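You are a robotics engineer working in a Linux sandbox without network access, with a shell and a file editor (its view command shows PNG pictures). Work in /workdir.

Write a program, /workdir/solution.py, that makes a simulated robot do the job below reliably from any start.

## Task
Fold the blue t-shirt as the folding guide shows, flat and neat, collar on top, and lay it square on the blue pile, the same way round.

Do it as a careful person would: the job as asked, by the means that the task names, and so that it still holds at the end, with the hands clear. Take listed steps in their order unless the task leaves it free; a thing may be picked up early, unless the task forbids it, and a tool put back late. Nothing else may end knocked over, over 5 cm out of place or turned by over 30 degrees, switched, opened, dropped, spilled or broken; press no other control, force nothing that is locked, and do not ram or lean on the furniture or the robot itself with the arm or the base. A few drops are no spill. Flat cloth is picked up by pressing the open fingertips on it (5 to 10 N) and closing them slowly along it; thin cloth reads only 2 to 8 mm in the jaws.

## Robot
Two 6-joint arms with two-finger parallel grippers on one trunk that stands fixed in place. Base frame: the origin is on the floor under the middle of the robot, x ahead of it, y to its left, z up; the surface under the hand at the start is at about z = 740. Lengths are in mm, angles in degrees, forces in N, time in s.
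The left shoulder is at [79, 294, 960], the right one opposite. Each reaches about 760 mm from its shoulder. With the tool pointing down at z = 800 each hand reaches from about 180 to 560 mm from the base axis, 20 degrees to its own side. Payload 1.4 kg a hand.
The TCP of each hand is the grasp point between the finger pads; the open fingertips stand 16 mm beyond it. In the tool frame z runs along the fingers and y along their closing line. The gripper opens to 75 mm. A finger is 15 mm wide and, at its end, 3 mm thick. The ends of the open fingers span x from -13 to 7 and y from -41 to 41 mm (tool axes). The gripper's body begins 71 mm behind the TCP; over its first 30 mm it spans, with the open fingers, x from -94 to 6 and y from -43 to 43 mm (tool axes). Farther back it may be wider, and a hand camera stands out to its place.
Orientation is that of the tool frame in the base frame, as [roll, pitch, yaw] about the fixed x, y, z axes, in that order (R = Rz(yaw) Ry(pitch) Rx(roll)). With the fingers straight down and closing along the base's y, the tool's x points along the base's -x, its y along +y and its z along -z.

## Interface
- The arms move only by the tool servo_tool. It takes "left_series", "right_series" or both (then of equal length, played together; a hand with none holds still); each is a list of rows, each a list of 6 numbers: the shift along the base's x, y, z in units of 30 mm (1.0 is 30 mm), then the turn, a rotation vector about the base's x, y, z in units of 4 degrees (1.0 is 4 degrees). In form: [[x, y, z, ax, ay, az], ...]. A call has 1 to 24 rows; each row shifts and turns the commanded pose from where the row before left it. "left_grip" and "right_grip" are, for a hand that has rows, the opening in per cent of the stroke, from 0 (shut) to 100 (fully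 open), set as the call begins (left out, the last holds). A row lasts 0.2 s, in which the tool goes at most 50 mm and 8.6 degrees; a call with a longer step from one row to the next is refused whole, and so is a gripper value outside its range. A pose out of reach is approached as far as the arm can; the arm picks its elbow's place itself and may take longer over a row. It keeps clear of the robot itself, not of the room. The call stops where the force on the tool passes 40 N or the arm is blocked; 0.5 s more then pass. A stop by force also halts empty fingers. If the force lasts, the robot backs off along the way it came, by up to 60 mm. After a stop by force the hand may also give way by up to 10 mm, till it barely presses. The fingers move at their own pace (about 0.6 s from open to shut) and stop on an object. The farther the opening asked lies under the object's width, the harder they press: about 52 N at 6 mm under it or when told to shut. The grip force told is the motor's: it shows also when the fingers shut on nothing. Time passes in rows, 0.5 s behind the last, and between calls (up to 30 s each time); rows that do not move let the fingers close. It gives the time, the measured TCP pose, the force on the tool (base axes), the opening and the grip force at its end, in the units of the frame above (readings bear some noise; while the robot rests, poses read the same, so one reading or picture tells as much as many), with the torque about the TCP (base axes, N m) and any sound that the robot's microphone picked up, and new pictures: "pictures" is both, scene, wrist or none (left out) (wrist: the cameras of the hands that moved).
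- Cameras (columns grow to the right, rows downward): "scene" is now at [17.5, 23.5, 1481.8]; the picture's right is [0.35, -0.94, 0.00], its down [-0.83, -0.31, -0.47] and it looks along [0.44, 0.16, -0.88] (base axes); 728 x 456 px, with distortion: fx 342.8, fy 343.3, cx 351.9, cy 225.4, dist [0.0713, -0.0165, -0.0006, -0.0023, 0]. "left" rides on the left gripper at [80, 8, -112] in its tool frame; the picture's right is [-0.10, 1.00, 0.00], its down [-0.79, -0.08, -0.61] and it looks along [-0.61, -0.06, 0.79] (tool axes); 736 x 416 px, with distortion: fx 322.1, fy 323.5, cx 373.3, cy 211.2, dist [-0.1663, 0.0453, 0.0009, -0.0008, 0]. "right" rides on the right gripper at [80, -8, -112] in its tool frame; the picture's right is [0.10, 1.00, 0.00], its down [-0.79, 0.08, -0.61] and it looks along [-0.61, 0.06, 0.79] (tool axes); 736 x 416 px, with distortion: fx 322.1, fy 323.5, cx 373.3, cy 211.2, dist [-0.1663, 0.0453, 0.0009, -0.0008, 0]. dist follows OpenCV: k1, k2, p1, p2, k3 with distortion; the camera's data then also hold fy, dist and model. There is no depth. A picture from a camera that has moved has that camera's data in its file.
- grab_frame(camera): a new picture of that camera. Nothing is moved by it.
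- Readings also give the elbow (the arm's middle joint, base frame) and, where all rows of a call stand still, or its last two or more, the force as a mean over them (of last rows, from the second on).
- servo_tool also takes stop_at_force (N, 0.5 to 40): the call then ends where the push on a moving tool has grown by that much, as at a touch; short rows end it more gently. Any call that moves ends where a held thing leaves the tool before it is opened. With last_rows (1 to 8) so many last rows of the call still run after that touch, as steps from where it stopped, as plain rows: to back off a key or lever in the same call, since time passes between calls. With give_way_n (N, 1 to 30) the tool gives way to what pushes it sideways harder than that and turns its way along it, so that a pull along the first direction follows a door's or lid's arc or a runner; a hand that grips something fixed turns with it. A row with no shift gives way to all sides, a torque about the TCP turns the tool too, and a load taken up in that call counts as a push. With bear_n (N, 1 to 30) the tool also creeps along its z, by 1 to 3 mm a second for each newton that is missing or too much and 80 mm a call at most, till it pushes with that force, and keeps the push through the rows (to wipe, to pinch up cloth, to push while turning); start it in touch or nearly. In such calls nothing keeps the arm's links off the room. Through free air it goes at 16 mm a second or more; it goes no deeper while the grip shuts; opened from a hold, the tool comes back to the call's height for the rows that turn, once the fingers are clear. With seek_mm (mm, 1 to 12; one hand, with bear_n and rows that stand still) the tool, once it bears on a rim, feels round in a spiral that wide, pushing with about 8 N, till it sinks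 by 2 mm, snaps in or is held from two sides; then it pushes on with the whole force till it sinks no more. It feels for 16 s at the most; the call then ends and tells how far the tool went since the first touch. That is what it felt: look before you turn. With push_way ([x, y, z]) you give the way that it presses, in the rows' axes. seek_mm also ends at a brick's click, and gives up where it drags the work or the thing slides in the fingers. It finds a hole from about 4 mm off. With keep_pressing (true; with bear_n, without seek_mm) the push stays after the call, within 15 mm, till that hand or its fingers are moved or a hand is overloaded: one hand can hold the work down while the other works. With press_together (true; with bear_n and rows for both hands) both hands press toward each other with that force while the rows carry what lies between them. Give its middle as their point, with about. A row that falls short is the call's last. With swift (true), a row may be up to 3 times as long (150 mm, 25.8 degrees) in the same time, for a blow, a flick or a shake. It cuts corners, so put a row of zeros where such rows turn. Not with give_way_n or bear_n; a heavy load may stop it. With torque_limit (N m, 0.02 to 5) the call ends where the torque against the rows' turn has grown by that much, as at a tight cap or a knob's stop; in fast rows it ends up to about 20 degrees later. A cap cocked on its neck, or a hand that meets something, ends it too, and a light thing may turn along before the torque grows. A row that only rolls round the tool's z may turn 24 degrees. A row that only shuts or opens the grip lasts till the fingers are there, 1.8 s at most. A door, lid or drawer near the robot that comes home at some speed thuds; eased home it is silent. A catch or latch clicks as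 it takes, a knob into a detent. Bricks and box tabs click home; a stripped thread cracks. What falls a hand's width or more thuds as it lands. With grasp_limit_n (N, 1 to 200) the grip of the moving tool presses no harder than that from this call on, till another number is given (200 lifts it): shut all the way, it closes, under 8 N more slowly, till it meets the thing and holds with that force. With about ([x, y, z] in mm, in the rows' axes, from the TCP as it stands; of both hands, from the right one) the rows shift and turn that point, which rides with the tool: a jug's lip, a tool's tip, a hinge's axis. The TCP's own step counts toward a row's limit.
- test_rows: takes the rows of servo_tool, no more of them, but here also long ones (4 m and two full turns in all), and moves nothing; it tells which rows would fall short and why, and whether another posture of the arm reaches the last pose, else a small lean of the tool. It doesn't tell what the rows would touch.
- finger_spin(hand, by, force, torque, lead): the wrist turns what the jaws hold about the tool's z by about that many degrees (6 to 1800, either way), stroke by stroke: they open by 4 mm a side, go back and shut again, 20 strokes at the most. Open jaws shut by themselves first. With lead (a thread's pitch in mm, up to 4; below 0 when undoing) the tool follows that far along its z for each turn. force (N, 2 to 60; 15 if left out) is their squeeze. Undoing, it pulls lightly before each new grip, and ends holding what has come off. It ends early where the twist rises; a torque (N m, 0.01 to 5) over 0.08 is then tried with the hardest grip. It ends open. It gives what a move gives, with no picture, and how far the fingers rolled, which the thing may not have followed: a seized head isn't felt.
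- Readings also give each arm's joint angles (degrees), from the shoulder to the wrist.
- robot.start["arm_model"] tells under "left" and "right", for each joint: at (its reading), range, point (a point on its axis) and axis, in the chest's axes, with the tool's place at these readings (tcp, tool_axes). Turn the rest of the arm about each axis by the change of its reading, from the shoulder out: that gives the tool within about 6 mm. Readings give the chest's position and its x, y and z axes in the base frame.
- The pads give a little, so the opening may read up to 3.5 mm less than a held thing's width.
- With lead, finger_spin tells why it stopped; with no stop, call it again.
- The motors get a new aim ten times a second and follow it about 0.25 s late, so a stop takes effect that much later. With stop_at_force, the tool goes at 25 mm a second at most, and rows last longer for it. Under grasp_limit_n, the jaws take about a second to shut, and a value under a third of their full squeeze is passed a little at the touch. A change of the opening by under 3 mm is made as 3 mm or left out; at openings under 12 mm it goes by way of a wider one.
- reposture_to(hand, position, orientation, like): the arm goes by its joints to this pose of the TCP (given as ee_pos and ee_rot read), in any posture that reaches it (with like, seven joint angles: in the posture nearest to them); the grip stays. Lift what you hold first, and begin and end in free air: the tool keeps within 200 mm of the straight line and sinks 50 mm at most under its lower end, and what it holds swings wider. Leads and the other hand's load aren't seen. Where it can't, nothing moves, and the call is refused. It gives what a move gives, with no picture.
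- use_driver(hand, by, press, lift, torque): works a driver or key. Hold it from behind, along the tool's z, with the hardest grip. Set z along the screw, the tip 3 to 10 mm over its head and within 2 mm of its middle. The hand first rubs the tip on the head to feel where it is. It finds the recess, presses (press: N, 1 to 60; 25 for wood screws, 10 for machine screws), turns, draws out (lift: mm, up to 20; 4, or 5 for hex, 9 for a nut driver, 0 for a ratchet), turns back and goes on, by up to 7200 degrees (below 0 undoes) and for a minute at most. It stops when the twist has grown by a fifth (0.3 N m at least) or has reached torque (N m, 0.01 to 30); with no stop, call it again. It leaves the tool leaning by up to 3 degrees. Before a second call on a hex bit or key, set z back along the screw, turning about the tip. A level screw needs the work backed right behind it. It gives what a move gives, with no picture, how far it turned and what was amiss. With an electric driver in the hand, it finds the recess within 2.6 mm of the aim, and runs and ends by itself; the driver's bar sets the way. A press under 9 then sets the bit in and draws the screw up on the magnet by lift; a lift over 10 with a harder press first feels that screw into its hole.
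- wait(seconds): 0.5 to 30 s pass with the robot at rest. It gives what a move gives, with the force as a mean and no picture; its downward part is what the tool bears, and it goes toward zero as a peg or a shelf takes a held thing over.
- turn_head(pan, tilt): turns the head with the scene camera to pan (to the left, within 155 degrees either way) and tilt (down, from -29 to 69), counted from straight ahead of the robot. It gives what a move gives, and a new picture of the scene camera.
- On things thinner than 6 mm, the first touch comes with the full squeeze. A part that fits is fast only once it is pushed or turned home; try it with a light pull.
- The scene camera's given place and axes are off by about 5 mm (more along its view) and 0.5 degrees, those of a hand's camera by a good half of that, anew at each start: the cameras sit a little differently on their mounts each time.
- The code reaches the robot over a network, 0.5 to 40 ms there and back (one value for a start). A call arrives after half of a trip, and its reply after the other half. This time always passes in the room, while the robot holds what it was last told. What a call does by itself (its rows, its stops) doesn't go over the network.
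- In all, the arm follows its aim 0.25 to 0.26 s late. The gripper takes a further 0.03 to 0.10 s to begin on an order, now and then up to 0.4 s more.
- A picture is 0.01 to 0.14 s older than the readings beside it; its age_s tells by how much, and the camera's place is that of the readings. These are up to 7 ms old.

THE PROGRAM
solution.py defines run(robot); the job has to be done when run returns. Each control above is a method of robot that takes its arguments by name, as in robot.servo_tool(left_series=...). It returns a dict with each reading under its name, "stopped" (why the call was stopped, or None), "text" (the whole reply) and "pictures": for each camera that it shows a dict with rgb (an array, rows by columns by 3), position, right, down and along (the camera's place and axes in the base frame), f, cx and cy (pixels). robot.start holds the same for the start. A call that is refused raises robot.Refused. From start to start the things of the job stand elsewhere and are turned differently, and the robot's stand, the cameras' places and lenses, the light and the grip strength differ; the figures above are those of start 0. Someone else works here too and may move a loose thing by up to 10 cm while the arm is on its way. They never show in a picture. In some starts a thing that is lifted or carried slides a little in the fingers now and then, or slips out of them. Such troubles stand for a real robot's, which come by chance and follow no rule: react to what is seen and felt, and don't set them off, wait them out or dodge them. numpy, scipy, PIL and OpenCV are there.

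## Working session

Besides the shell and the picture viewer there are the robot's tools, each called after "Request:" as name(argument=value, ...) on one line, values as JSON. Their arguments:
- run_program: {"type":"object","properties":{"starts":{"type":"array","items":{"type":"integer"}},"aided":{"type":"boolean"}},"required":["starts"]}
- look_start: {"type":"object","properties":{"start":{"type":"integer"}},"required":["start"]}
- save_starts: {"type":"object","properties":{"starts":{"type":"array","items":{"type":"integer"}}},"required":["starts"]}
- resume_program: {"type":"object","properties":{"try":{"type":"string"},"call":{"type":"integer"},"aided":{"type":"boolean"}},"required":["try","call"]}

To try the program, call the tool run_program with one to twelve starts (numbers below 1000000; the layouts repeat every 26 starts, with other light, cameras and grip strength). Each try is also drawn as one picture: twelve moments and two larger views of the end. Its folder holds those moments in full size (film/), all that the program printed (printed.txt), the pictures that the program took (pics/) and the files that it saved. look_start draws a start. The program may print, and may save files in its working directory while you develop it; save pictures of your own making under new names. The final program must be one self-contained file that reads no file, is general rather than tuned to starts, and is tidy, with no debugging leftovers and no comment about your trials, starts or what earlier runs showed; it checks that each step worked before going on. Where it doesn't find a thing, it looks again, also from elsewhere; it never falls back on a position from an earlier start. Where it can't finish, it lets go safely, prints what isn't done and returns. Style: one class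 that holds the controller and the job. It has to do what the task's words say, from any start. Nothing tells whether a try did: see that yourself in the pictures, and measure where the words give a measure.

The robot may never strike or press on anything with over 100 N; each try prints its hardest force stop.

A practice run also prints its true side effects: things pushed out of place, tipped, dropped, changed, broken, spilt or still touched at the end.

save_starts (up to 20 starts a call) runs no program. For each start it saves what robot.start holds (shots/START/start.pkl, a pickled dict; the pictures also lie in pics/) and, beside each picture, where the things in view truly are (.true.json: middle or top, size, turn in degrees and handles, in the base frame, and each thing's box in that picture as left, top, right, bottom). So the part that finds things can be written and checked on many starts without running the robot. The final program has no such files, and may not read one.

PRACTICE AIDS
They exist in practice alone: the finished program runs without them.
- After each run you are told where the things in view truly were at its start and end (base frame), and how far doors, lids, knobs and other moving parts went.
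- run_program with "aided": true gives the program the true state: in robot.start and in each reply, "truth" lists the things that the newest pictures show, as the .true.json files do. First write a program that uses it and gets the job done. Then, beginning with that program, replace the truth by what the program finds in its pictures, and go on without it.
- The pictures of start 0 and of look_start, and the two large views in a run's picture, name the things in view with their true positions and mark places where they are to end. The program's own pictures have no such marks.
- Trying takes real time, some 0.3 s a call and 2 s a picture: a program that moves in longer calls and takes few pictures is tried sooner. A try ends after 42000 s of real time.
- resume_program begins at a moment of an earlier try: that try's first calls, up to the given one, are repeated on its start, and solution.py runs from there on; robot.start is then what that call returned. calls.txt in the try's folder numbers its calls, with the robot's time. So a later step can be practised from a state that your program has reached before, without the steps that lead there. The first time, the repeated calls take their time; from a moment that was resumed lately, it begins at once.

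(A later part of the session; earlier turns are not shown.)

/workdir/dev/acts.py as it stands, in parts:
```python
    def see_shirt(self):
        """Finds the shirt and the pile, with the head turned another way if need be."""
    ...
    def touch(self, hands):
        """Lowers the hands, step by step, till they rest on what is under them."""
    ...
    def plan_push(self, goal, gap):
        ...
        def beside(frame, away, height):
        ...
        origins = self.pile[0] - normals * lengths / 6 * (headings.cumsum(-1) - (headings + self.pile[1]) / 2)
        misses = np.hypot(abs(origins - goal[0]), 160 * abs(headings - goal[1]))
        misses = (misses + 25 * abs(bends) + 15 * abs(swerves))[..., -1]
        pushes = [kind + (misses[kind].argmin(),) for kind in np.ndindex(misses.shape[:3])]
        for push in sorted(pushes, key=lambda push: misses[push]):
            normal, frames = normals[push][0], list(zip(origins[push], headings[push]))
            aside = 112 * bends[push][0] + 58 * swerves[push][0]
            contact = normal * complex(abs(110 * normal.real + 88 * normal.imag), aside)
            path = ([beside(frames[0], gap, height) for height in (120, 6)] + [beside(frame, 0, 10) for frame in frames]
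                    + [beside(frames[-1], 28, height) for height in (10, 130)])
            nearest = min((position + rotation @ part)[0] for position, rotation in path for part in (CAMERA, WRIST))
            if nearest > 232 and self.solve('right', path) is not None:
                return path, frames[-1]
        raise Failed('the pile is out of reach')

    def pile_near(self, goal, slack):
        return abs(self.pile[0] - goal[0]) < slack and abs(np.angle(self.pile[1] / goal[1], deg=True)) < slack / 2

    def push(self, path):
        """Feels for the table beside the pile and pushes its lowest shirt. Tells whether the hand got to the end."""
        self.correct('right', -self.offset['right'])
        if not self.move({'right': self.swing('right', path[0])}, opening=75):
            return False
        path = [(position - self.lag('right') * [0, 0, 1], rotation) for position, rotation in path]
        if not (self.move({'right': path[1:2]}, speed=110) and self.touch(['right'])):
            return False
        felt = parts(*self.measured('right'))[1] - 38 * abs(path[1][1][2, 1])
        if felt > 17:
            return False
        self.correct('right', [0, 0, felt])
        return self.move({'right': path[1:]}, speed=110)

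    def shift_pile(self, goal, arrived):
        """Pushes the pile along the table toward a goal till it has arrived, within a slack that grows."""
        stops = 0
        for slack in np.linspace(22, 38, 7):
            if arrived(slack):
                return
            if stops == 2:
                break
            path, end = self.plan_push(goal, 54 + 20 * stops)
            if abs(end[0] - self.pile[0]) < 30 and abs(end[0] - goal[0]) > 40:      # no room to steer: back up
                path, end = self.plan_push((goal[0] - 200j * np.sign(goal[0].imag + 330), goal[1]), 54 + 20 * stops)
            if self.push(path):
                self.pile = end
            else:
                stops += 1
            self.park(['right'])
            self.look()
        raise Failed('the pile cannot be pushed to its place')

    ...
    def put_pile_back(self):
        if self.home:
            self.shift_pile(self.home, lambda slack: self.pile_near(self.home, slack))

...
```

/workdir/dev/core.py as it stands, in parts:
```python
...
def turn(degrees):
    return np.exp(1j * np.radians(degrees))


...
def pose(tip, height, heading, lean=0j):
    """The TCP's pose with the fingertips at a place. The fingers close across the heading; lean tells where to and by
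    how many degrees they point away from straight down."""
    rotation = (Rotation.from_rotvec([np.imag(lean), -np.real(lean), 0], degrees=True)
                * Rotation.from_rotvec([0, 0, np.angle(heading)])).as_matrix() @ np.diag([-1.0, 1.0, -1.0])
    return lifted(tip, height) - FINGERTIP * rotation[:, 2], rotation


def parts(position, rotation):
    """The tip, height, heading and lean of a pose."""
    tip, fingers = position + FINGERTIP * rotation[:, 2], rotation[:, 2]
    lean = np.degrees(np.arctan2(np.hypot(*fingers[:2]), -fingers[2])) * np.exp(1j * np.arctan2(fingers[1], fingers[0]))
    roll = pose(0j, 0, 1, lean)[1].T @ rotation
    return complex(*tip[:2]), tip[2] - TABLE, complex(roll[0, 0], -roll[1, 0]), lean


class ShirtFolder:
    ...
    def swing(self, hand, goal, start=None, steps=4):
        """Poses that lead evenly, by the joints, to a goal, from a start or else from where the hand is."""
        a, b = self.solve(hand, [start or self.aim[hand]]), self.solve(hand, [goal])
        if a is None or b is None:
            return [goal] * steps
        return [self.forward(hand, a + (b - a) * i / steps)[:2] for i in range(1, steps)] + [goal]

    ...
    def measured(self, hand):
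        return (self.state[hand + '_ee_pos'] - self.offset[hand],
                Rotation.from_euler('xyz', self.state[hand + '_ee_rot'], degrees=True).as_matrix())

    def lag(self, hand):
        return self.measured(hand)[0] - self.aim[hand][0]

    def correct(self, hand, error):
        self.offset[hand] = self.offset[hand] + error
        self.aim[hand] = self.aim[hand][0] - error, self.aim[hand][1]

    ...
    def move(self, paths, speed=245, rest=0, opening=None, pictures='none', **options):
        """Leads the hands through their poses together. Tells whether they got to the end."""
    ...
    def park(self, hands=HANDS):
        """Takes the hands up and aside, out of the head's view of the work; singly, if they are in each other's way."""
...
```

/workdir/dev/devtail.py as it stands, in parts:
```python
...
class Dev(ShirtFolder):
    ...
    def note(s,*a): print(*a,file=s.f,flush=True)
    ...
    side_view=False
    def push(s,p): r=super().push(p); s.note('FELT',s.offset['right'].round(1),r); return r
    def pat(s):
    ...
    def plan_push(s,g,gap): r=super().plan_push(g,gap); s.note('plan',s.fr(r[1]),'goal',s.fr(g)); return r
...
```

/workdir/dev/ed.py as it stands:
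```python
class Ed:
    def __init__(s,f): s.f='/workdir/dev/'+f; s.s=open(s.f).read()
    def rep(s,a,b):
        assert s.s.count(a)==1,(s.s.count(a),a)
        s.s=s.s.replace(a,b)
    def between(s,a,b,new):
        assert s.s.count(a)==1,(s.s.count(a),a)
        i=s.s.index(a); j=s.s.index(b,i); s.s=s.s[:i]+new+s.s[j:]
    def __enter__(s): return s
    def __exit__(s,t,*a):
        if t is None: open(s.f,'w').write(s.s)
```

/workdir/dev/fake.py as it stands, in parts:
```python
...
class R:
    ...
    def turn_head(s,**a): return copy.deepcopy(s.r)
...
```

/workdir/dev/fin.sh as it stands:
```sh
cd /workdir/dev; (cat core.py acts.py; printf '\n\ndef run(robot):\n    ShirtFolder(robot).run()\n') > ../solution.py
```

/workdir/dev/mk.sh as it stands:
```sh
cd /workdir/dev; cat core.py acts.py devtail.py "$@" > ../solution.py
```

View /tmp/l.png

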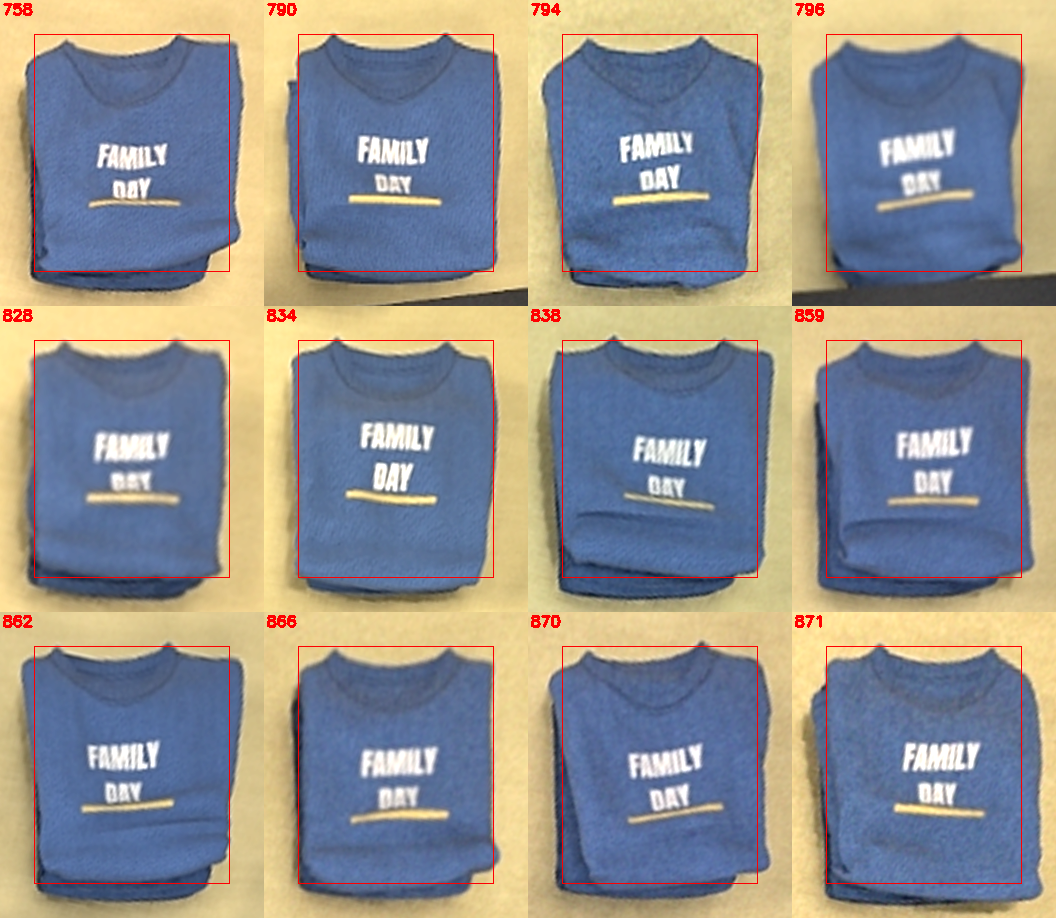

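View /tmp/a.png

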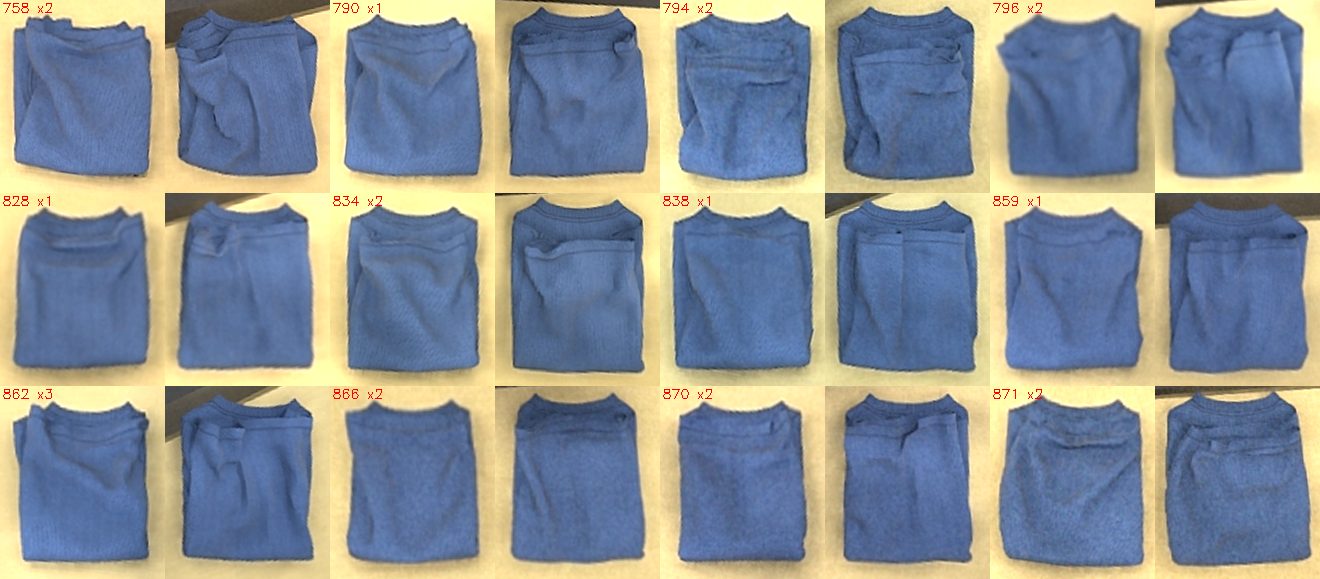

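```bash
cd /workdir/dev && cp acts.py acts_v11.py && cp core.py core_v11.py && sed -n '/STAGE shift_pile call 16/,$p' ../runs/076_start796/log.txt | cut -c1-170 | head -30; cat > t4.py <<'E'
def run(robot):
    b=Dev(robot); b.park(); b.state=b.robot.turn_head(pan=-8,tilt=62); b.see_shirt(); b.home=b.pile
    g=(318-290j,turn(-3))
    def push(path):
        b.correct('right', -b.offset['right'])
        b.move({'right': b.swing('right', path[0])}, opening=75)
        path = [(position - b.lag('right') * [0, 0, 1], rotation) for position, rotation in path]
        b.move({'right': path[1:2]}, speed=110); b.touch(['right'])
        b.correct('right', [0, 0, parts(*b.measured('right'))[1] - 38 * abs(path[1][1][2, 1])])
        for p in path[1:]:
            if not b.move({'right':[p]},speed=110): return False
            b.note(b.state['right_joint angles'],b.state['right_ee_rot'])
        return True
    # the table's felt height along the way, coming from the left each time
    b.move({'right':b.swing('right',pose(305-190j,120,1j,-12j))},opening=75)
    for y in (-190,-230,-270,-310,-340):
        b.move({'right':[pose(305+1j*(y+30),16,1j,-12j),pose(305+1j*y,16,1j,-12j)]},speed=110); b.note(b.state['right_joint angles'],b.state['right_ee_rot'])
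        b.touch(['right']); b.note('TABLE',y,round(parts(*b.measured('right'))[1],1),b.state['right_ee_rot'])
    b.park(['right']); b.push=push
    b.shift_pile(g,lambda s:b.pile_near(g,s)); b.put_pile_back()
E
sh mk.sh t4.py
```

```text
STAGE shift_pile call 161 real 3265
plan 343,-463 10deg goal 340,-467 10deg
162 push r t 212.8 [305.4 -42.3 871.4] off [ 0.8  0.2 -4.3] F [-3.5, -3.3, 0.3] cop - w 75.0  
163 push r t 214.3 [305.4 -42.6 761.8] off [ 0.8 -0.1 -4.1] F [-0.5, -1.3, 0.7] cop - w 75.0  
164 touch r t 215.0 [305.  -42.5 759.1] off [ 0.4 -0.  -3.8] F [-0.3, -0.1, 1.3] cop - w 75.0  
165 touch r t 215.7 [305.6 -42.7 756.3] off [ 1.  -0.2 -3.7] F [-1.0, -0.3, 1.4] cop - w 75.0  
166 touch r t 216.4 [305.3 -42.9 752.7] off [ 0.7 -0.4 -4.4] F [-0.3, -2.1, 1.4] cop - w 75.0  
167 touch r t 217.1 [305.3 -43.1 752.2] off [ 0.7 -0.6 -2.1] F [0.1, 3.7, 4.5] cop -35 w 74.9  
168 touch r t 217.8 [305.3 -43.6 752. ] off [ 0.7 -1.1 -0.4] F [-0.4, 4.7, 7.1] cop -28 w 74.8  
169 push r t 222.5 [ 305.2 -311.4  763.8] off [  -5.6   37.1 -126.1] F [-2.2, 2.4, 12.6] cop -28 w 74.8 stopped in row 21 (right hand): the force on the tool passed its l
FELT [ 0.   0.  -3.6] False
170 park r t 226.8 [ 199.1 -604.1  950. ] off [-0.9 -4.1  0. ] F [-0.3, 0.3, 0.5] cop - w 72.0  
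171 look {'centre': [296.0, -418.0, 818.0], 'corners': [[193.0, -355.0, 808.0], [227.0, -518.0, 822.0], [420.0, -500.0, 810.0], [391.0, -303.0, 798.0]], 'top_z': 843.0, '
pile 329,-420 7deg True
plan 336,-467 9deg goal 340,-467 10deg
172 push r t 230.6 [ 302.9 -260.4  874.1] off [-0.7 -3.1 -1.6] F [1.3, 1.4, -0.4] cop - w 75.0  
173 push r t 232.3 [ 302.7 -260.   762.5] off [-0.9 -2.7 -0.7] F [-0.3, 0.2, 0.9] cop - w 75.0  
174 touch r t 233.0 [ 302.5 -260.3  759.5] off [-1.1 -3.  -0.7] F [-0.8, -0.2, 0.6] cop - w 75.0  
175 touch r t 233.7 [ 302.  -260.3  756.6] off [-1.6 -3.  -0.6] F [-1.0, 0.0, 3.0] cop - w 74.9  
176 touch r t 234.4 [ 302.3 -261.2  756.3] off [-1.3 -3.9  1.4] F [-3.5, 1.5, 8.7] cop -32 w 74.8  
177 push r t 238.8 [ 311.3 -353.3  885.2] off [ 0.2 -2.9 -2. ] F [0.8, -0.5, -1.1] cop - w 75.0  
FELT [0.  0.  0.7] True
178 park r t 242.7 [ 198.9 -604.5  950.2] off [-1.1 -4.5  0.2] F [0.8, -0.4, 0.3] cop - w 75.0  
179 look {'centre': [304.0, -475.0, 818.0], 'corners': [[208.0, -403.0, 808.0], [226.0, -569.0, 822.0], [419.0, -568.0, 810.0], [409.0, -370.0, 798.0]], 'top_z': 843.0, '
pile 337,-479 2deg True
UPPERMOST (15+4j) 8
180 inspect r t 244.1 [ 298.8 -484.8  969.8] off [-0.4 -3.8 -1.2] F [-1.7, 1.4, -1.3] cop - w 75.0  
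```

Request:
run_program(starts=[796], aided=true)

```text
start 796: the program ran to its end; ended at 120 s after 106 calls; force stops 1, the hardest at 55 N; side effects: none; picture: runs/077_start796/film.png
truly, at the start (base frame, mm): blue t-shirt middle [464.0, 58.0, 742.0], its own corners (two of the hem, then the upper outer ends) [[225.0, -100.0, 742.0], [238.0, 233.0, 742.0], [588.0, 305.0, 743.0], [568.0, -199.0, 743.0]], the middle of its top edge [666.0, 50.0, 742.0], 100% lying open; folded blue t-shirt middle [330.0, -466.0, 792.0], turned -81.0 degrees; folded blue t-shirt middle [336.0, -467.0, 771.0], turned -80.0 degrees; folded blue t-shirt middle [341.0, -461.0, 750.0], turned -83.0 degrees
truly, at the end (base frame, mm): blue t-shirt middle [464.0, 58.0, 742.0], its own corners (two of the hem, then the upper outer ends) [[225.0, -100.0, 742.0], [238.0, 233.0, 742.0], [588.0, 305.0, 743.0], [568.0, -199.0, 743.0]], the middle of its top edge [666.0, 50.0, 742.0], 100% lying open; folded blue t-shirt middle [315.0, -485.0, 792.0], turned -87.0 degrees; folded blue t-shirt middle [320.0, -482.0, 771.0], turned -87.0 degrees; folded blue t-shirt middle [325.0, -476.0, 750.0], turned -83.0 degrees
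```

```bash
cd /workdir/dev && sh fin.sh; grep -v " look \| touch " ../runs/077_start796/log.txt | cut -c1-170 | tail -75
```

```text
54 push r t 55.0 [ 316.8 -406.6  764.8] off [ 0.2 -1.1 -1.4] F [-1.0, 1.3, 0.6] cop - w 75.0  
[-35.5, 31.4, 0.0, 120.7, 35.0, 80.6, 54.0] [-179.7, -11.7, 89.9]
55 push r t 56.7 [ 316.  -406.4  883.5] off [-0.6 -0.9 -2.7] F [0.1, 0.3, -0.9] cop - w 75.0  
[-35.6, 16.2, 0.0, 110.5, 60.8, 80.5, 53.9] [-179.5, -12.0, 89.8]
56 park r t 59.0 [ 202.  -598.9  949.2] off [ 2.   1.1 -0.8] F [-1.3, 3.3, -0.8] cop - w 75.0  
pile 304,-266 0deg True
plan 304,-289 -1deg goal 318,-290 -3deg
58 push r t 62.8 [ 308.8 -120.2  875.5] off [-1.7  0.7 -0.2] F [-1.3, -2.6, -0.6] cop - w 75.0  
59 push r t 64.5 [ 309.5 -119.2  761.6] off [-1.   1.7 -0.2] F [-1.0, 0.3, 1.9] cop - w 75.0  
64 push r t 68.1 [ 310.1 -121.2  758.7] off [-0.4 -0.3 -3.1] F [1.5, 1.0, -1.3] cop - w 75.0  
[45.7, 40.6, 0.0, 108.0, 40.3, 98.4, -43.4] [179.9, -12.2, -90.3]
65 push r t 69.2 [ 309.6 -172.4  763.1] off [-0.9  2.5 -2.7] F [1.9, 2.3, -2.7] cop - w 75.0  
[39.1, 34.0, 0.0, 118.8, 34.7, 98.7, -49.8] [179.8, -11.5, -90.5]
66 push r t 69.9 [ 310.5 -175.3  762.7] off [-0.3  3.4 -3.1] F [2.6, 2.2, -1.5] cop - w 75.0  
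[38.6, 33.9, 0.0, 119.2, 34.3, 98.7, -50.3] [179.8, -11.5, -90.5]
67 push r t 70.6 [ 309.9 -179.5  762.7] off [-1.2  3.1 -3.1] F [1.1, 1.6, -2.1] cop - w 75.0  
[38.1, 33.4, 0.0, 120.2, 33.7, 98.8, -50.9] [179.9, -11.4, -90.5]
68 push r t 71.3 [ 310.  -183.8  763.3] off [-1.4  2.6 -2.5] F [1.2, 2.3, -1.7] cop - w 75.0  
[37.4, 32.9, 0.0, 120.9, 33.3, 98.8, -51.3] [179.9, -11.3, -90.8]
69 push r t 72.0 [ 310.4 -187.3  763.4] off [-1.2  3.  -2.4] F [0.6, 2.1, -1.4] cop - w 75.0  
[36.8, 32.5, 0.0, 121.5, 32.9, 98.8, -51.7] [180.0, -11.2, -90.9]
70 push r t 72.7 [ 311.8 -190.2  763.7] off [-0.1  3.9 -2.1] F [0.3, 1.7, -0.2] cop - w 75.0  
[36.1, 32.5, 0.0, 121.5, 33.0, 98.9, -52.0] [179.9, -11.2, -91.3]
71 push r t 73.4 [ 311.4 -195.8  763.4] off [-0.7  2.2 -2.4] F [1.9, 2.2, -2.2] cop - w 75.0  
[35.3, 32.0, 0.0, 122.4, 32.4, 98.9, -52.5] [179.9, -11.2, -91.6]
72 push r t 74.3 [ 312.  -168.6  764.4] off [-0.7  1.4 -1.4] F [-0.6, -1.4, 1.1] cop - w 75.0  
[39.4, 34.5, 0.0, 117.6, 35.4, 98.8, -49.0] [-179.9, -11.5, -91.1]
73 push r t 76.0 [ 312.2 -169.   882.6] off [-0.5  1.  -3.2] F [1.2, 0.3, -1.3] cop - w 75.0  
[39.2, 19.4, 0.0, 108.2, 60.2, 98.8, -49.0] [179.8, -11.7, -91.1]
74 park r t 80.0 [ 199.8 -601.5  949.3] off [-0.2 -1.5 -0.7] F [-0.4, 1.8, -0.8] cop - w 75.0  
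pile 304,-306 -8deg True
STAGE shift_pile call 75 real 158
plan 327,-470 9deg goal 340,-467 9deg
76 push r t 83.8 [ 294.8 -158.9  874.1] off [-1.8  0.2 -1.6] F [0.0, 0.1, 1.2] cop - w 75.0  
77 push r t 85.5 [ 295.4 -158.2  762.9] off [-1.2  0.9 -0.3] F [-0.3, 0.1, 0.6] cop - w 75.0  
82 push r t 89.0 [ 295.5 -159.   760.7] off [-1.1  0.1 -2.5] F [1.3, 1.5, -2.0] cop - w 75.0  
[41.6, 35.8, 0.0, 116.9, 36.4, 97.9, -40.1] [-179.9, -12.0, -97.7]
83 push r t 90.2 [ 287.6 -210.7  764.2] off [-1.9  1.9 -3. ] F [1.0, 2.4, -1.7] cop - w 75.0  
[34.7, 29.2, 0.0, 127.8, 30.9, 98.4, -47.0] [179.9, -11.5, -97.8]
84 push r t 91.3 [ 271.6 -241.8  763.6] off [-1.9  2.  -3.6] F [1.1, 2.1, -1.8] cop - w 75.0  
[32.6, 23.3, 0.0, 138.7, 24.1, 99.7, -58.0] [179.9, -11.4, -88.9]
85 push r t 92.3 [ 263.3 -273.2  764.4] off [-2.4  2.2 -2.8] F [1.4, 1.5, -1.7] cop - w 75.0  
[27.8, 18.4, 0.0, 146.7, 19.0, 100.6, -69.5] [179.8, -11.3, -82.3]
86 push r t 93.3 [ 262.4 -303.8  764.2] off [-2.2  2.  -3. ] F [-0.3, 1.9, -1.9] cop - w 75.0  
[20.7, 15.3, 0.0, 152.0, 14.5, 101.3, -80.9] [180.0, -11.4, -78.2]
87 push r t 94.2 [ 266.2 -323.5  763.9] off [-2.3 10.7 -3.3] F [-7.5, 13.3, 24.5] cop -35 w 74.5  
[13.0, 13.4, 0.0, 153.6, 13.0, 99.0, -91.4] [179.8, -9.0, -75.6]
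88 push r t 95.1 [ 267.  -324.1  764. ] off [-9.3 36.4 -3.2] F [-4.0, 4.6, 19.2] cop -34 w 74.8 stopped in row 2 (right hand): the force on the tool passed its limit at 5
89 park r t 100.2 [ 198.2 -602.1  948.4] off [-1.8 -2.1 -1.6] F [-2.7, 3.6, -1.7] cop - w 75.0  
pile 315,-426 10deg True
plan 323,-472 10deg goal 340,-467 9deg
91 push r t 104.0 [ 282.8 -265.5  874.7] off [-2.7 -1.5 -1. ] F [0.9, 1.1, 0.4] cop - w 75.0  
92 push r t 105.7 [ 284.3 -265.2  762.1] off [-1.2 -1.2 -0.5] F [-0.6, 0.7, 1.2] cop - w 75.0  
95 push r t 107.8 [ 283.5 -266.1  760.3] off [-2.  -2.1 -2.3] F [-0.8, 0.8, -2.1] cop - w 75.0  
[28.1, 21.6, 0.0, 141.8, 21.0, 102.0, -71.2] [179.7, -12.7, -80.2]
96 push r t 109.1 [ 297.2 -339.   765.1] off [-1.6 -2.2 -1.5] F [0.9, 0.9, -0.3] cop - w 75.0  
[9.9, 18.0, 0.0, 145.6, 16.8, 102.6, -89.8] [179.7, -12.6, -80.3]
97 push r t 109.8 [ 297.6 -346.5  765.7] off [-2.6 -2.  -0.9] F [0.3, 2.3, -0.3] cop - w 75.0  
[8.0, 17.7, 0.0, 145.7, 16.6, 102.6, -91.6] [179.6, -12.6, -80.3]
98 push r t 110.5 [ 298.7 -353.8  765.8] off [-2.9 -1.6 -0.8] F [-0.1, 2.7, 0.5] cop - w 75.0  
[6.1, 17.7, 0.0, 145.7, 16.3, 102.5, -93.6] [179.5, -12.5, -80.3]
99 push r t 111.2 [ 300.7 -361.4  765.4] off [-2.3 -1.5 -1.2] F [-1.0, 2.1, 2.1] cop - w 75.0  
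[4.2, 17.8, 0.0, 145.7, 15.6, 102.5, -95.5] [179.7, -12.5, -80.3]
100 push r t 112.0 [ 301.9 -369.5  765.7] off [-2.5 -1.9 -0.9] F [0.0, 1.1, -0.1] cop - w 75.0  
[2.1, 17.8, 0.0, 145.5, 15.4, 102.5, -97.7] [179.6, -12.5, -80.3]
101 push r t 112.7 [ 303.5 -377.   765.8] off [-2.3 -1.7 -0.8] F [-0.3, 0.9, 1.7] cop - w 75.0  
[0.2, 17.9, 0.0, 145.4, 15.0, 102.4, -99.6] [179.6, -12.5, -80.3]
102 push r t 113.4 [ 304.7 -385.1  765. ] off [-2.6 -2.1 -1.6] F [-1.5, 1.0, 1.6] cop - w 75.0  
[-1.7, 18.2, 0.0, 145.2, 14.5, 102.3, -101.6] [179.6, -12.5, -80.3]
103 push r t 114.3 [ 301.7 -357.   764.8] off [-0.5 -1.5 -1.8] F [0.2, 0.7, -0.5] cop - w 75.0  
[5.1, 17.9, 0.0, 145.7, 15.4, 102.4, -95.0] [179.8, -12.4, -79.9]
104 push r t 116.0 [ 299.7 -357.3  884.3] off [-2.5 -1.8 -2.3] F [0.2, -0.6, -0.9] cop - w 75.0  
[5.1, -4.3, 0.0, 134.1, 49.5, 102.4, -94.8] [179.7, -12.4, -80.1]
105 park r t 120.1 [ 197.3 -603.4  950.3] off [-2.7 -3.4  0.3] F [-0.3, -0.5, 0.4] cop - w 75.0  
pile 325,-485 4deg True
```

```bash
cd /workdir/dev && grep -v " look " ../runs/077_start796/log.txt | cut -c1-130 | sed -n '8,50p'; grep " touch " ../runs/077_start796/log.txt | cut -c1-130 | tail -7
```

```text
6 touch r t 11.1 [ 303.8 -186.4  769.3] off [-1.2  0.3  0.6] F [0.6, -0.8, 1.1] cop - w 75.0  
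7 touch r t 11.8 [ 303.8 -186.7  765.7] off [-1.2 -0.   0. ] F [-0.1, -1.0, 1.5] cop - w 75.0  
8 touch r t 12.6 [ 304.3 -186.2  762.9] off [-0.7  0.5  0. ] F [-0.7, -1.2, 1.3] cop - w 75.0  
9 touch r t 13.3 [ 304.2 -186.4  760.4] off [-0.8  0.3  0.4] F [-1.0, -0.6, 2.2] cop - w 75.0  
10 touch r t 14.0 [ 304.5 -185.8  757.6] off [-0.5  0.9  0.2] F [-0.2, 0.3, 1.8] cop - w 75.0  
11 touch r t 14.7 [ 304.2 -186.4  754.4] off [-0.8  0.3 -0.2] F [-2.0, -1.1, 1.3] cop - w 75.0  
12 touch r t 15.4 [ 304.4 -186.9  753.9] off [-0.6 -0.2  2.2] F [-2.5, -0.3, 5.5] cop -35 w 74.9  
TABLE -190 -1.7 [179.9, -12.4, -90.2]
13 run r t 16.7 [ 304.  -226.4  771.7] off [-1.   0.3  0. ] F [1.3, 1.0, -1.8] cop - w 75.0  
[31.7, 26.8, 0.0, 128.3, 31.6, 100.1, -57.3] [179.7, -12.1, -90.4]
14 touch r t 17.4 [ 304.6 -226.3  769.6] off [-0.4  0.4  0.9] F [-0.6, 0.2, 1.1] cop - w 75.0  
15 touch r t 18.1 [ 304.7 -226.4  766.3] off [-0.3  0.3  0.6] F [-0.5, 0.0, 1.8] cop - w 75.0  
16 touch r t 18.8 [ 304.8 -226.5  763.5] off [-0.2  0.2  0.5] F [-0.3, -0.2, 1.4] cop - w 75.0  
17 touch r t 19.5 [ 304.8 -226.3  760.9] off [-0.2  0.4  0.8] F [0.8, 1.1, 1.6] cop - w 75.0  
18 touch r t 20.2 [ 304.8 -226.1  757.8] off [-0.2  0.6  0.5] F [0.4, -0.1, 1.3] cop - w 75.0  
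19 touch r t 20.9 [ 304.4 -226.2  755.3] off [-0.6  0.5  0.9] F [-0.6, 0.3, 3.2] cop - w 75.0  
20 touch r t 21.6 [ 304.7 -227.   754.7] off [-0.3 -0.3  2.6] F [-2.7, 0.9, 8.8] cop -31 w 74.8  
TABLE -230 -0.9 [179.9, -12.4, -90.1]
21 run r t 22.8 [ 304.3 -266.   770.1] off [-0.7  0.7 -1.6] F [1.2, 0.5, -1.1] cop - w 75.0  
[24.4, 24.2, 0.0, 133.5, 27.7, 100.8, -64.7] [179.7, -12.0, -90.3]
22 touch r t 23.5 [ 304.9 -266.2  768.6] off [-0.1  0.5 -0.1] F [0.4, 0.1, 0.2] cop - w 75.0  
23 touch r t 24.2 [ 305.1 -266.2  765.7] off [0.1 0.5 0. ] F [-1.5, -0.3, 1.0] cop - w 75.0  
24 touch r t 24.9 [ 304.5 -266.3  761.8] off [-0.5  0.4 -0.9] F [-1.1, -0.9, 1.3] cop - w 75.0  
25 touch r t 25.6 [ 304.8 -266.8  759.1] off [-0.2 -0.1 -0.7] F [-1.7, -0.4, 1.8] cop - w 75.0  
26 touch r t 26.3 [ 304.8 -266.5  756.8] off [-0.2  0.2 -0.2] F [-1.5, -1.2, 1.8] cop - w 75.0  
27 touch r t 27.0 [ 305.  -267.1  755.8] off [ 0.  -0.4  1.5] F [-2.1, 0.9, 7.7] cop -42 w 74.8  
TABLE -270 0.2 [179.9, -12.4, -90.2]
28 run r t 28.1 [ 304.3 -307.4  769.9] off [-0.7 -0.7 -1.8] F [2.3, 0.9, -1.6] cop - w 75.0  
[16.0, 21.6, 0.0, 137.7, 24.3, 101.4, -73.3] [179.7, -12.0, -90.3]
29 touch r t 28.9 [ 304.7 -307.   768.3] off [-0.3 -0.3 -0.4] F [-0.7, 0.4, 1.0] cop - w 75.0  
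30 touch r t 29.6 [ 304.6 -306.7  765.5] off [-0.4 -0.  -0.2] F [0.6, -0.4, 1.3] cop - w 75.0  
31 touch r t 30.3 [ 304.9 -306.9  762.5] off [-0.1 -0.2 -0.3] F [0.0, -0.8, 1.4] cop - w 75.0  
32 touch r t 31.0 [ 304.8 -306.2  760. ] off [-0.2  0.5  0.1] F [-0.4, -1.5, 0.7] cop - w 75.0  
33 touch r t 31.7 [ 304.8 -307.7  757.7] off [-0.2 -1.   0.8] F [-2.4, 0.6, 6.6] cop -31 w 74.9  
TABLE -310 2.1 [179.9, -12.4, -90.2]
34 run r t 32.8 [ 304.1 -337.1  771.2] off [-0.9 -0.4 -0.5] F [0.9, 0.1, -0.8] cop - w 75.0  
[9.6, 20.2, 0.0, 139.8, 22.3, 102.0, -79.9] [179.8, -12.3, -90.3]
35 touch r t 33.5 [ 305.  -337.3  769.2] off [ 0.  -0.6  0.5] F [-1.0, 1.2, 1.8] cop - w 75.0  
36 touch r t 34.2 [ 305.3 -336.8  766.3] off [ 0.3 -0.1  0.4] F [-0.2, 0.6, 1.0] cop - w 75.0  
37 touch r t 34.9 [ 305.3 -337.1  764.1] off [ 0.3 -0.4  1.2] F [-0.3, 0.1, 0.7] cop - w 75.0  
38 touch r t 35.6 [ 305.4 -337.4  760.2] off [ 0.4 -0.7  0.3] F [-0.7, -0.7, 0.4] cop - w 75.0  
39 touch r t 36.3 [ 305.5 -338.   758.5] off [ 0.5 -1.3  1.6] F [-1.5, 1.9, 8.2] cop -27 w 74.8  
TABLE -340 2.9 [-179.9, -12.6, -90.3]
63 touch r t 67.4 [ 309.4 -120.7  752.9] off [-1.1  0.2  1.9] F [-2.2, 2.0, 5.9] cop -38 w 74.8  
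78 touch r t 86.2 [ 295.6 -158.9  760.4] off [-1.   0.2  0.2] F [-0.6, -0.2, 0.6] cop - w 75.0  
79 touch r t 86.9 [ 295.2 -159.1  756.8] off [-1.4 -0.  -0.4] F [-1.5, -1.9, 1.4] cop - w 75.0  
80 touch r t 87.6 [ 295.5 -158.7  754.2] off [-1.1  0.4 -0.1] F [-0.4, 1.1, 0.2] cop - w 75.0  
81 touch r t 88.3 [ 295.5 -159.3  752.2] off [-1.1 -0.2  0.9] F [-2.2, 0.6, 6.6] cop -35 w 74.8  
93 touch r t 106.4 [ 283.6 -265.9  759.1] off [-1.9 -1.9 -0.6] F [0.5, 0.0, 0.3] cop - w 75.0  
94 touch r t 107.1 [ 283.7 -265.9  756.9] off [-1.8 -1.9  0.2] F [-2.6, 1.2, 8.0] cop -32 w 74.8  
```

```bash
cd /workdir/dev && cat > /tmp/e.py <<'E'
from ed import Ed
with Ed('acts.py') as e:
    e.between("""            path = ([beside(frames[0], gap, height)""","""            nearest = min(""","""            stages = [[beside(part[0], away, 6)] + [beside(frame, 0, 10) for frame in part] + [beside(part[-1], 28, 10)]
                      for part, away in ((frames[:4], gap), (frames[3:], 28))]
            path = [beside(frames[0], gap, 120), *stages[0], *stages[1], beside(frames[-1], 28, 130)]
""")
    e.rep("return path, frames[-1]","return (path[0], stages, path[-1]), frames[-1]")
    e.between("""    def push(self, path):""","""    def shift_pile(""","""    def push(self, above, stages, off):
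        \"\"\"Pushes the pile's lowest shirt, feeling for the table before each stage. Tells whether it got to the end.\"\"\"
        self.correct('right', -self.offset['right'])
        if not self.move({'right': self.swing('right', above)}, opening=75):
            return False
        sag = self.lag('right') * [0, 0, 1]
        for stage in stages:
            path = [(position - sag, rotation) for position, rotation in stage]
            if not (self.move({'right': path[:1]}, speed=110) and self.touch(['right'])):
                return False
            felt = parts(*self.measured('right'))[1] - 38 * abs(path[0][1][2, 1])
            if felt > 17:
                return False
            self.correct('right', [0, 0, felt])
            if not self.move({'right': path}, speed=110):
                return False
        return self.move({'right': [off]}, speed=110)

""")
    e.rep("            path, end = self.plan_push(goal, 54","            poses, end = self.plan_push(goal, 54")
    e.rep("                path, end = self.plan_push((goal[0]","                poses, end = self.plan_push((goal[0]")
    e.rep("if self.push(path):","if self.push(*poses):")
with Ed('devtail.py') as e:
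    e.rep("def push(s,p): r=super().push(p)","def push(s,*p): r=super().push(*p)")
E
PYTHONPATH=. python3 /tmp/e.py; awk 'length>120' core.py acts.py
cat > t4.py <<'E'
def run(robot):
    b=Dev(robot); b.park(); b.state=b.robot.turn_head(pan=-8,tilt=62); b.see_shirt(); b.home=b.pile
    g=(318-290j,turn(-3))
    b.shift_pile(g,lambda s:b.pile_near(g,s+20)); b.put_pile_back()
E
sh mk.sh t4.py
```

```text
(no output)
```

Request:
run_program(starts=[796], aided=true)

```text
start 796: the program ran to its end; ended at 46 s after 32 calls; force stops 0; side effects: none; picture: runs/078_start796/film.png
truly, at the start (base frame, mm): blue t-shirt middle [464.0, 58.0, 742.0], its own corners (two of the hem, then the upper outer ends) [[225.0, -100.0, 742.0], [238.0, 233.0, 742.0], [588.0, 305.0, 743.0], [568.0, -199.0, 743.0]], the middle of its top edge [666.0, 50.0, 742.0], 100% lying open; folded blue t-shirt middle [330.0, -466.0, 792.0], turned -81.0 degrees; folded blue t-shirt middle [336.0, -467.0, 771.0], turned -80.0 degrees; folded blue t-shirt middle [341.0, -461.0, 750.0], turned -83.0 degrees
truly, at the end (base frame, mm): blue t-shirt middle [464.0, 58.0, 742.0], its own corners (two of the hem, then the upper outer ends) [[225.0, -100.0, 742.0], [238.0, 233.0, 742.0], [588.0, 305.0, 743.0], [568.0, -199.0, 743.0]], the middle of its top edge [666.0, 50.0, 742.0], 100% lying open; folded blue t-shirt middle [326.0, -465.0, 792.0], turned -85.0 degrees; folded blue t-shirt middle [332.0, -465.0, 771.0], turned -84.0 degrees; folded blue t-shirt middle [338.0, -463.0, 750.0], turned -81.0 degrees
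```

```bash
cd /workdir/dev && sh fin.sh; grep -v " look " ../runs/078_start796/log.txt | cut -c1-130 | tail -45; cat fin.sh; tail -20 ../solution.py
```

```text
1 park l t 3.1 [258.6 470.5 951.7] off [-1.4  0.5  1.7] F [-1.0, -1.8, -0.3] cop - w 75.0  
1 park r t 3.1 [ 200.4 -600.6  950.1] off [ 0.4 -0.6  0.1] F [-1.5, 2.9, -1.4] cop - w 75.0  
pile 340,-467 9deg True
shirt 243,63 -2deg 1.0 ([162, 164, 162, 163, 163, 202, 236, 243, 156], [163, 163, 162, 164, 163, 203, 236, 245, 156])
STAGE shift_pile call 3 real 6
plan 316,-286 0deg goal 318,-290 -3deg
4 push r t 7.0 [ 365.6 -611.4  878.3] off [-0.4 -2.  -0.1] F [2.3, -2.4, 0.2] cop - w 75.0  
5 push r t 8.7 [ 363.7 -611.2  764.6] off [-0.1  0.1  2.8] F [0.8, -0.2, 0.8] cop - w 75.0  
6 touch r t 9.4 [ 363.9 -610.4  761.6] off [0.1 0.9 2.8] F [1.3, -2.1, 3.2] cop - w 75.0  
7 touch r t 10.3 [ 364.7 -609.1  760.6] off [0.9 2.2 4.1] F [-1.4, 3.1, 4.4] cop 46 w 75.0  
8 touch r t 11.0 [ 365.1 -609.5  760.3] off [1.3 1.8 5.7] F [-2.9, 2.1, 5.5] cop 44 w 74.9  
9 push r t 13.9 [ 342.9 -496.9  765.5] off [-0.1 -1.3 -0.3] F [-1.9, 2.1, 0.6] cop - w 75.0  
10 push r t 14.7 [ 342.7 -496.3  762.5] off [-0.3 -0.7  0.7] F [-1.1, 0.4, 1.4] cop - w 75.0  
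11 touch r t 15.3 [ 342.3 -496.5  759.4] off [-0.7 -0.9  0.5] F [0.4, -1.0, 0.2] cop - w 75.0  
12 touch r t 16.1 [ 341.6 -496.3  756.3] off [-1.4 -0.7  0.4] F [-1.5, 1.8, 1.3] cop - w 75.0  
13 touch r t 16.8 [ 341.8 -495.8  755.3] off [-1.2 -0.2  2.3] F [-1.3, -0.1, 2.9] cop - w 74.9  
14 touch r t 17.5 [ 342.4 -494.8  755. ] off [-0.6  0.8  4.4] F [-0.9, -0.7, 4.5] cop 34 w 74.9  
15 touch r t 18.2 [ 342.2 -494.9  754.3] off [-0.8  0.7  5.5] F [-3.5, -0.9, 8.6] cop 42 w 74.8  
16 push r t 20.9 [ 316.5 -407.2  765.7] off [-0.2 -1.2 -0.1] F [-1.0, 1.7, 0.8] cop - w 75.0  
17 push r t 22.6 [ 315.9 -406.8  883.6] off [-0.8 -0.8 -2. ] F [0.3, -0.5, -1.0] cop - w 75.0  
FELT [0.  0.  3.4] True
18 park r t 25.0 [ 199.5 -600.1  950. ] off [-0.5 -0.1  0. ] F [1.1, 0.6, 0.5] cop - w 75.0  
pile 303,-269 2deg True
STAGE shift_pile call 19 real 41
plan 337,-465 12deg goal 340,-467 9deg
20 push r t 28.9 [ 288.  -125.   877.1] off [-0.5 -0.1  1.4] F [0.1, 0.5, 1.0] cop - w 75.0  
21 push r t 30.6 [ 288.1 -124.2  762.2] off [-0.4  0.7  2. ] F [-0.8, -0.1, 0.7] cop - w 75.0  
22 touch r t 31.3 [ 287.9 -124.1  758.8] off [-0.6  0.8  1.6] F [-0.3, 0.4, 1.1] cop - w 75.0  
23 touch r t 32.0 [ 288.1 -124.4  755.2] off [-0.4  0.5  1. ] F [-1.3, -0.3, 1.4] cop - w 75.0  
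24 touch r t 32.7 [ 287.8 -124.4  753.4] off [-0.7  0.5  2. ] F [-0.2, 0.4, 2.9] cop - w 75.0  
25 touch r t 33.4 [ 287.8 -125.   752.6] off [-0.7 -0.1  3.6] F [-2.7, 1.7, 7.4] cop -32 w 74.8  
26 push r t 36.3 [ 283.2 -253.4  764.5] off [0.7 0.1 0.3] F [-1.8, -0.8, 0.6] cop - w 75.0  
27 push r t 37.0 [ 282.8 -253.8  760.7] off [ 0.3 -0.3  0.5] F [-0.5, -0.4, 0.3] cop - w 75.0  
28 touch r t 37.7 [ 283.1 -254.2  759.8] off [ 0.6 -0.7  2.6] F [-2.8, 4.3, 9.4] cop -40 w 74.8  
29 push r t 40.4 [ 302.9 -350.8  763.3] off [ 0.4  0.2 -0.9] F [1.9, -0.1, -0.9] cop - w 75.0  
30 push r t 42.1 [ 301.9 -349.5  883.4] off [-0.6  1.5 -2.2] F [-0.7, 0.0, -0.5] cop - w 75.0  
FELT [0.  0.  1.2] True
31 park r t 46.0 [ 199.5 -601.3  950.4] off [-0.5 -1.3  0.4] F [-2.0, 3.2, -1.2] cop - w 75.0  
pile 335,-466 6deg True
cd /workdir/dev; (cat core.py acts.py; printf '\n\ndef run(robot):\n    ShirtFolder(robot).run()\n') > ../solution.py
        held = [hand for hand in HANDS if self.state[hand + '_gripper_width'] < 20]
        if held:
            down = {hand: [self.shifted(hand, rise=min(0, 110 - parts(*self.aim[hand])[1]))] for hand in held}
            self.move(down, speed=100)
            self.stay(held, 1, opening=30)
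        self.park()
        self.put_pile_back()

    def run(self):
        for step, undone in ((self.work, 'The job is not finished:'), (self.give_up, 'Tidying up is not finished:')):
            try:
                return step()
            except (Failed, self.robot.Refused) as trouble:
                print(undone, trouble)




def run(robot):
    ShirtFolder(robot).run()
```

```bash
cd /workdir/dev && python3 - <<'E'
s=open('acts.py').read().rstrip('\n')+'\n'; open('acts.py','w').write(s)
E
sh fin.sh; cp acts.py acts_v12.py; cp core.py core_v12.py; tail -8 ../solution.py; python3 -m pyflakes ../solution.py 2>&1 | head -3; python3 -c "import ast;ast.parse(open('/workdir/solution.py').read())"; wc -l ../solution.py; cat ends.py
```

```text
            try:
                return step()
            except (Failed, self.robot.Refused) as trouble:
                print(undone, trouble)


def run(robot):
    ShirtFolder(robot).run()
python3.13: No module named pyflakes
981 ../solution.py
"""ends.py run 'start:x,y,yaw' ...: top views of the end against the top slab"""
import sys; sys.path.insert(0,'/workdir/dev')
from rep import *
T=[]
for a in sys.argv[2:]:
    st,p=a.split(':'); x,y,w=map(float,p.split(',')); d=f'/workdir/runs/{sys.argv[1]}_start{st}'
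    f=sorted(glob.glob(d+'/pics/*_scene.png'))[-1]
    t=box(crop(f,(complex(x,y),np.exp(1j*np.radians(w+90))),815,300,260,0.8),225,185,0.8); cv2.putText(t,st,(2,14),0,0.5,(255,0,0),2); T.append(t)
while len(T)%4: T.append(T[0]*0)
Image.fromarray(np.vstack([np.hstack(T[i:i+4]) for i in range(0,len(T),4)])).save('/tmp/l.png')
```

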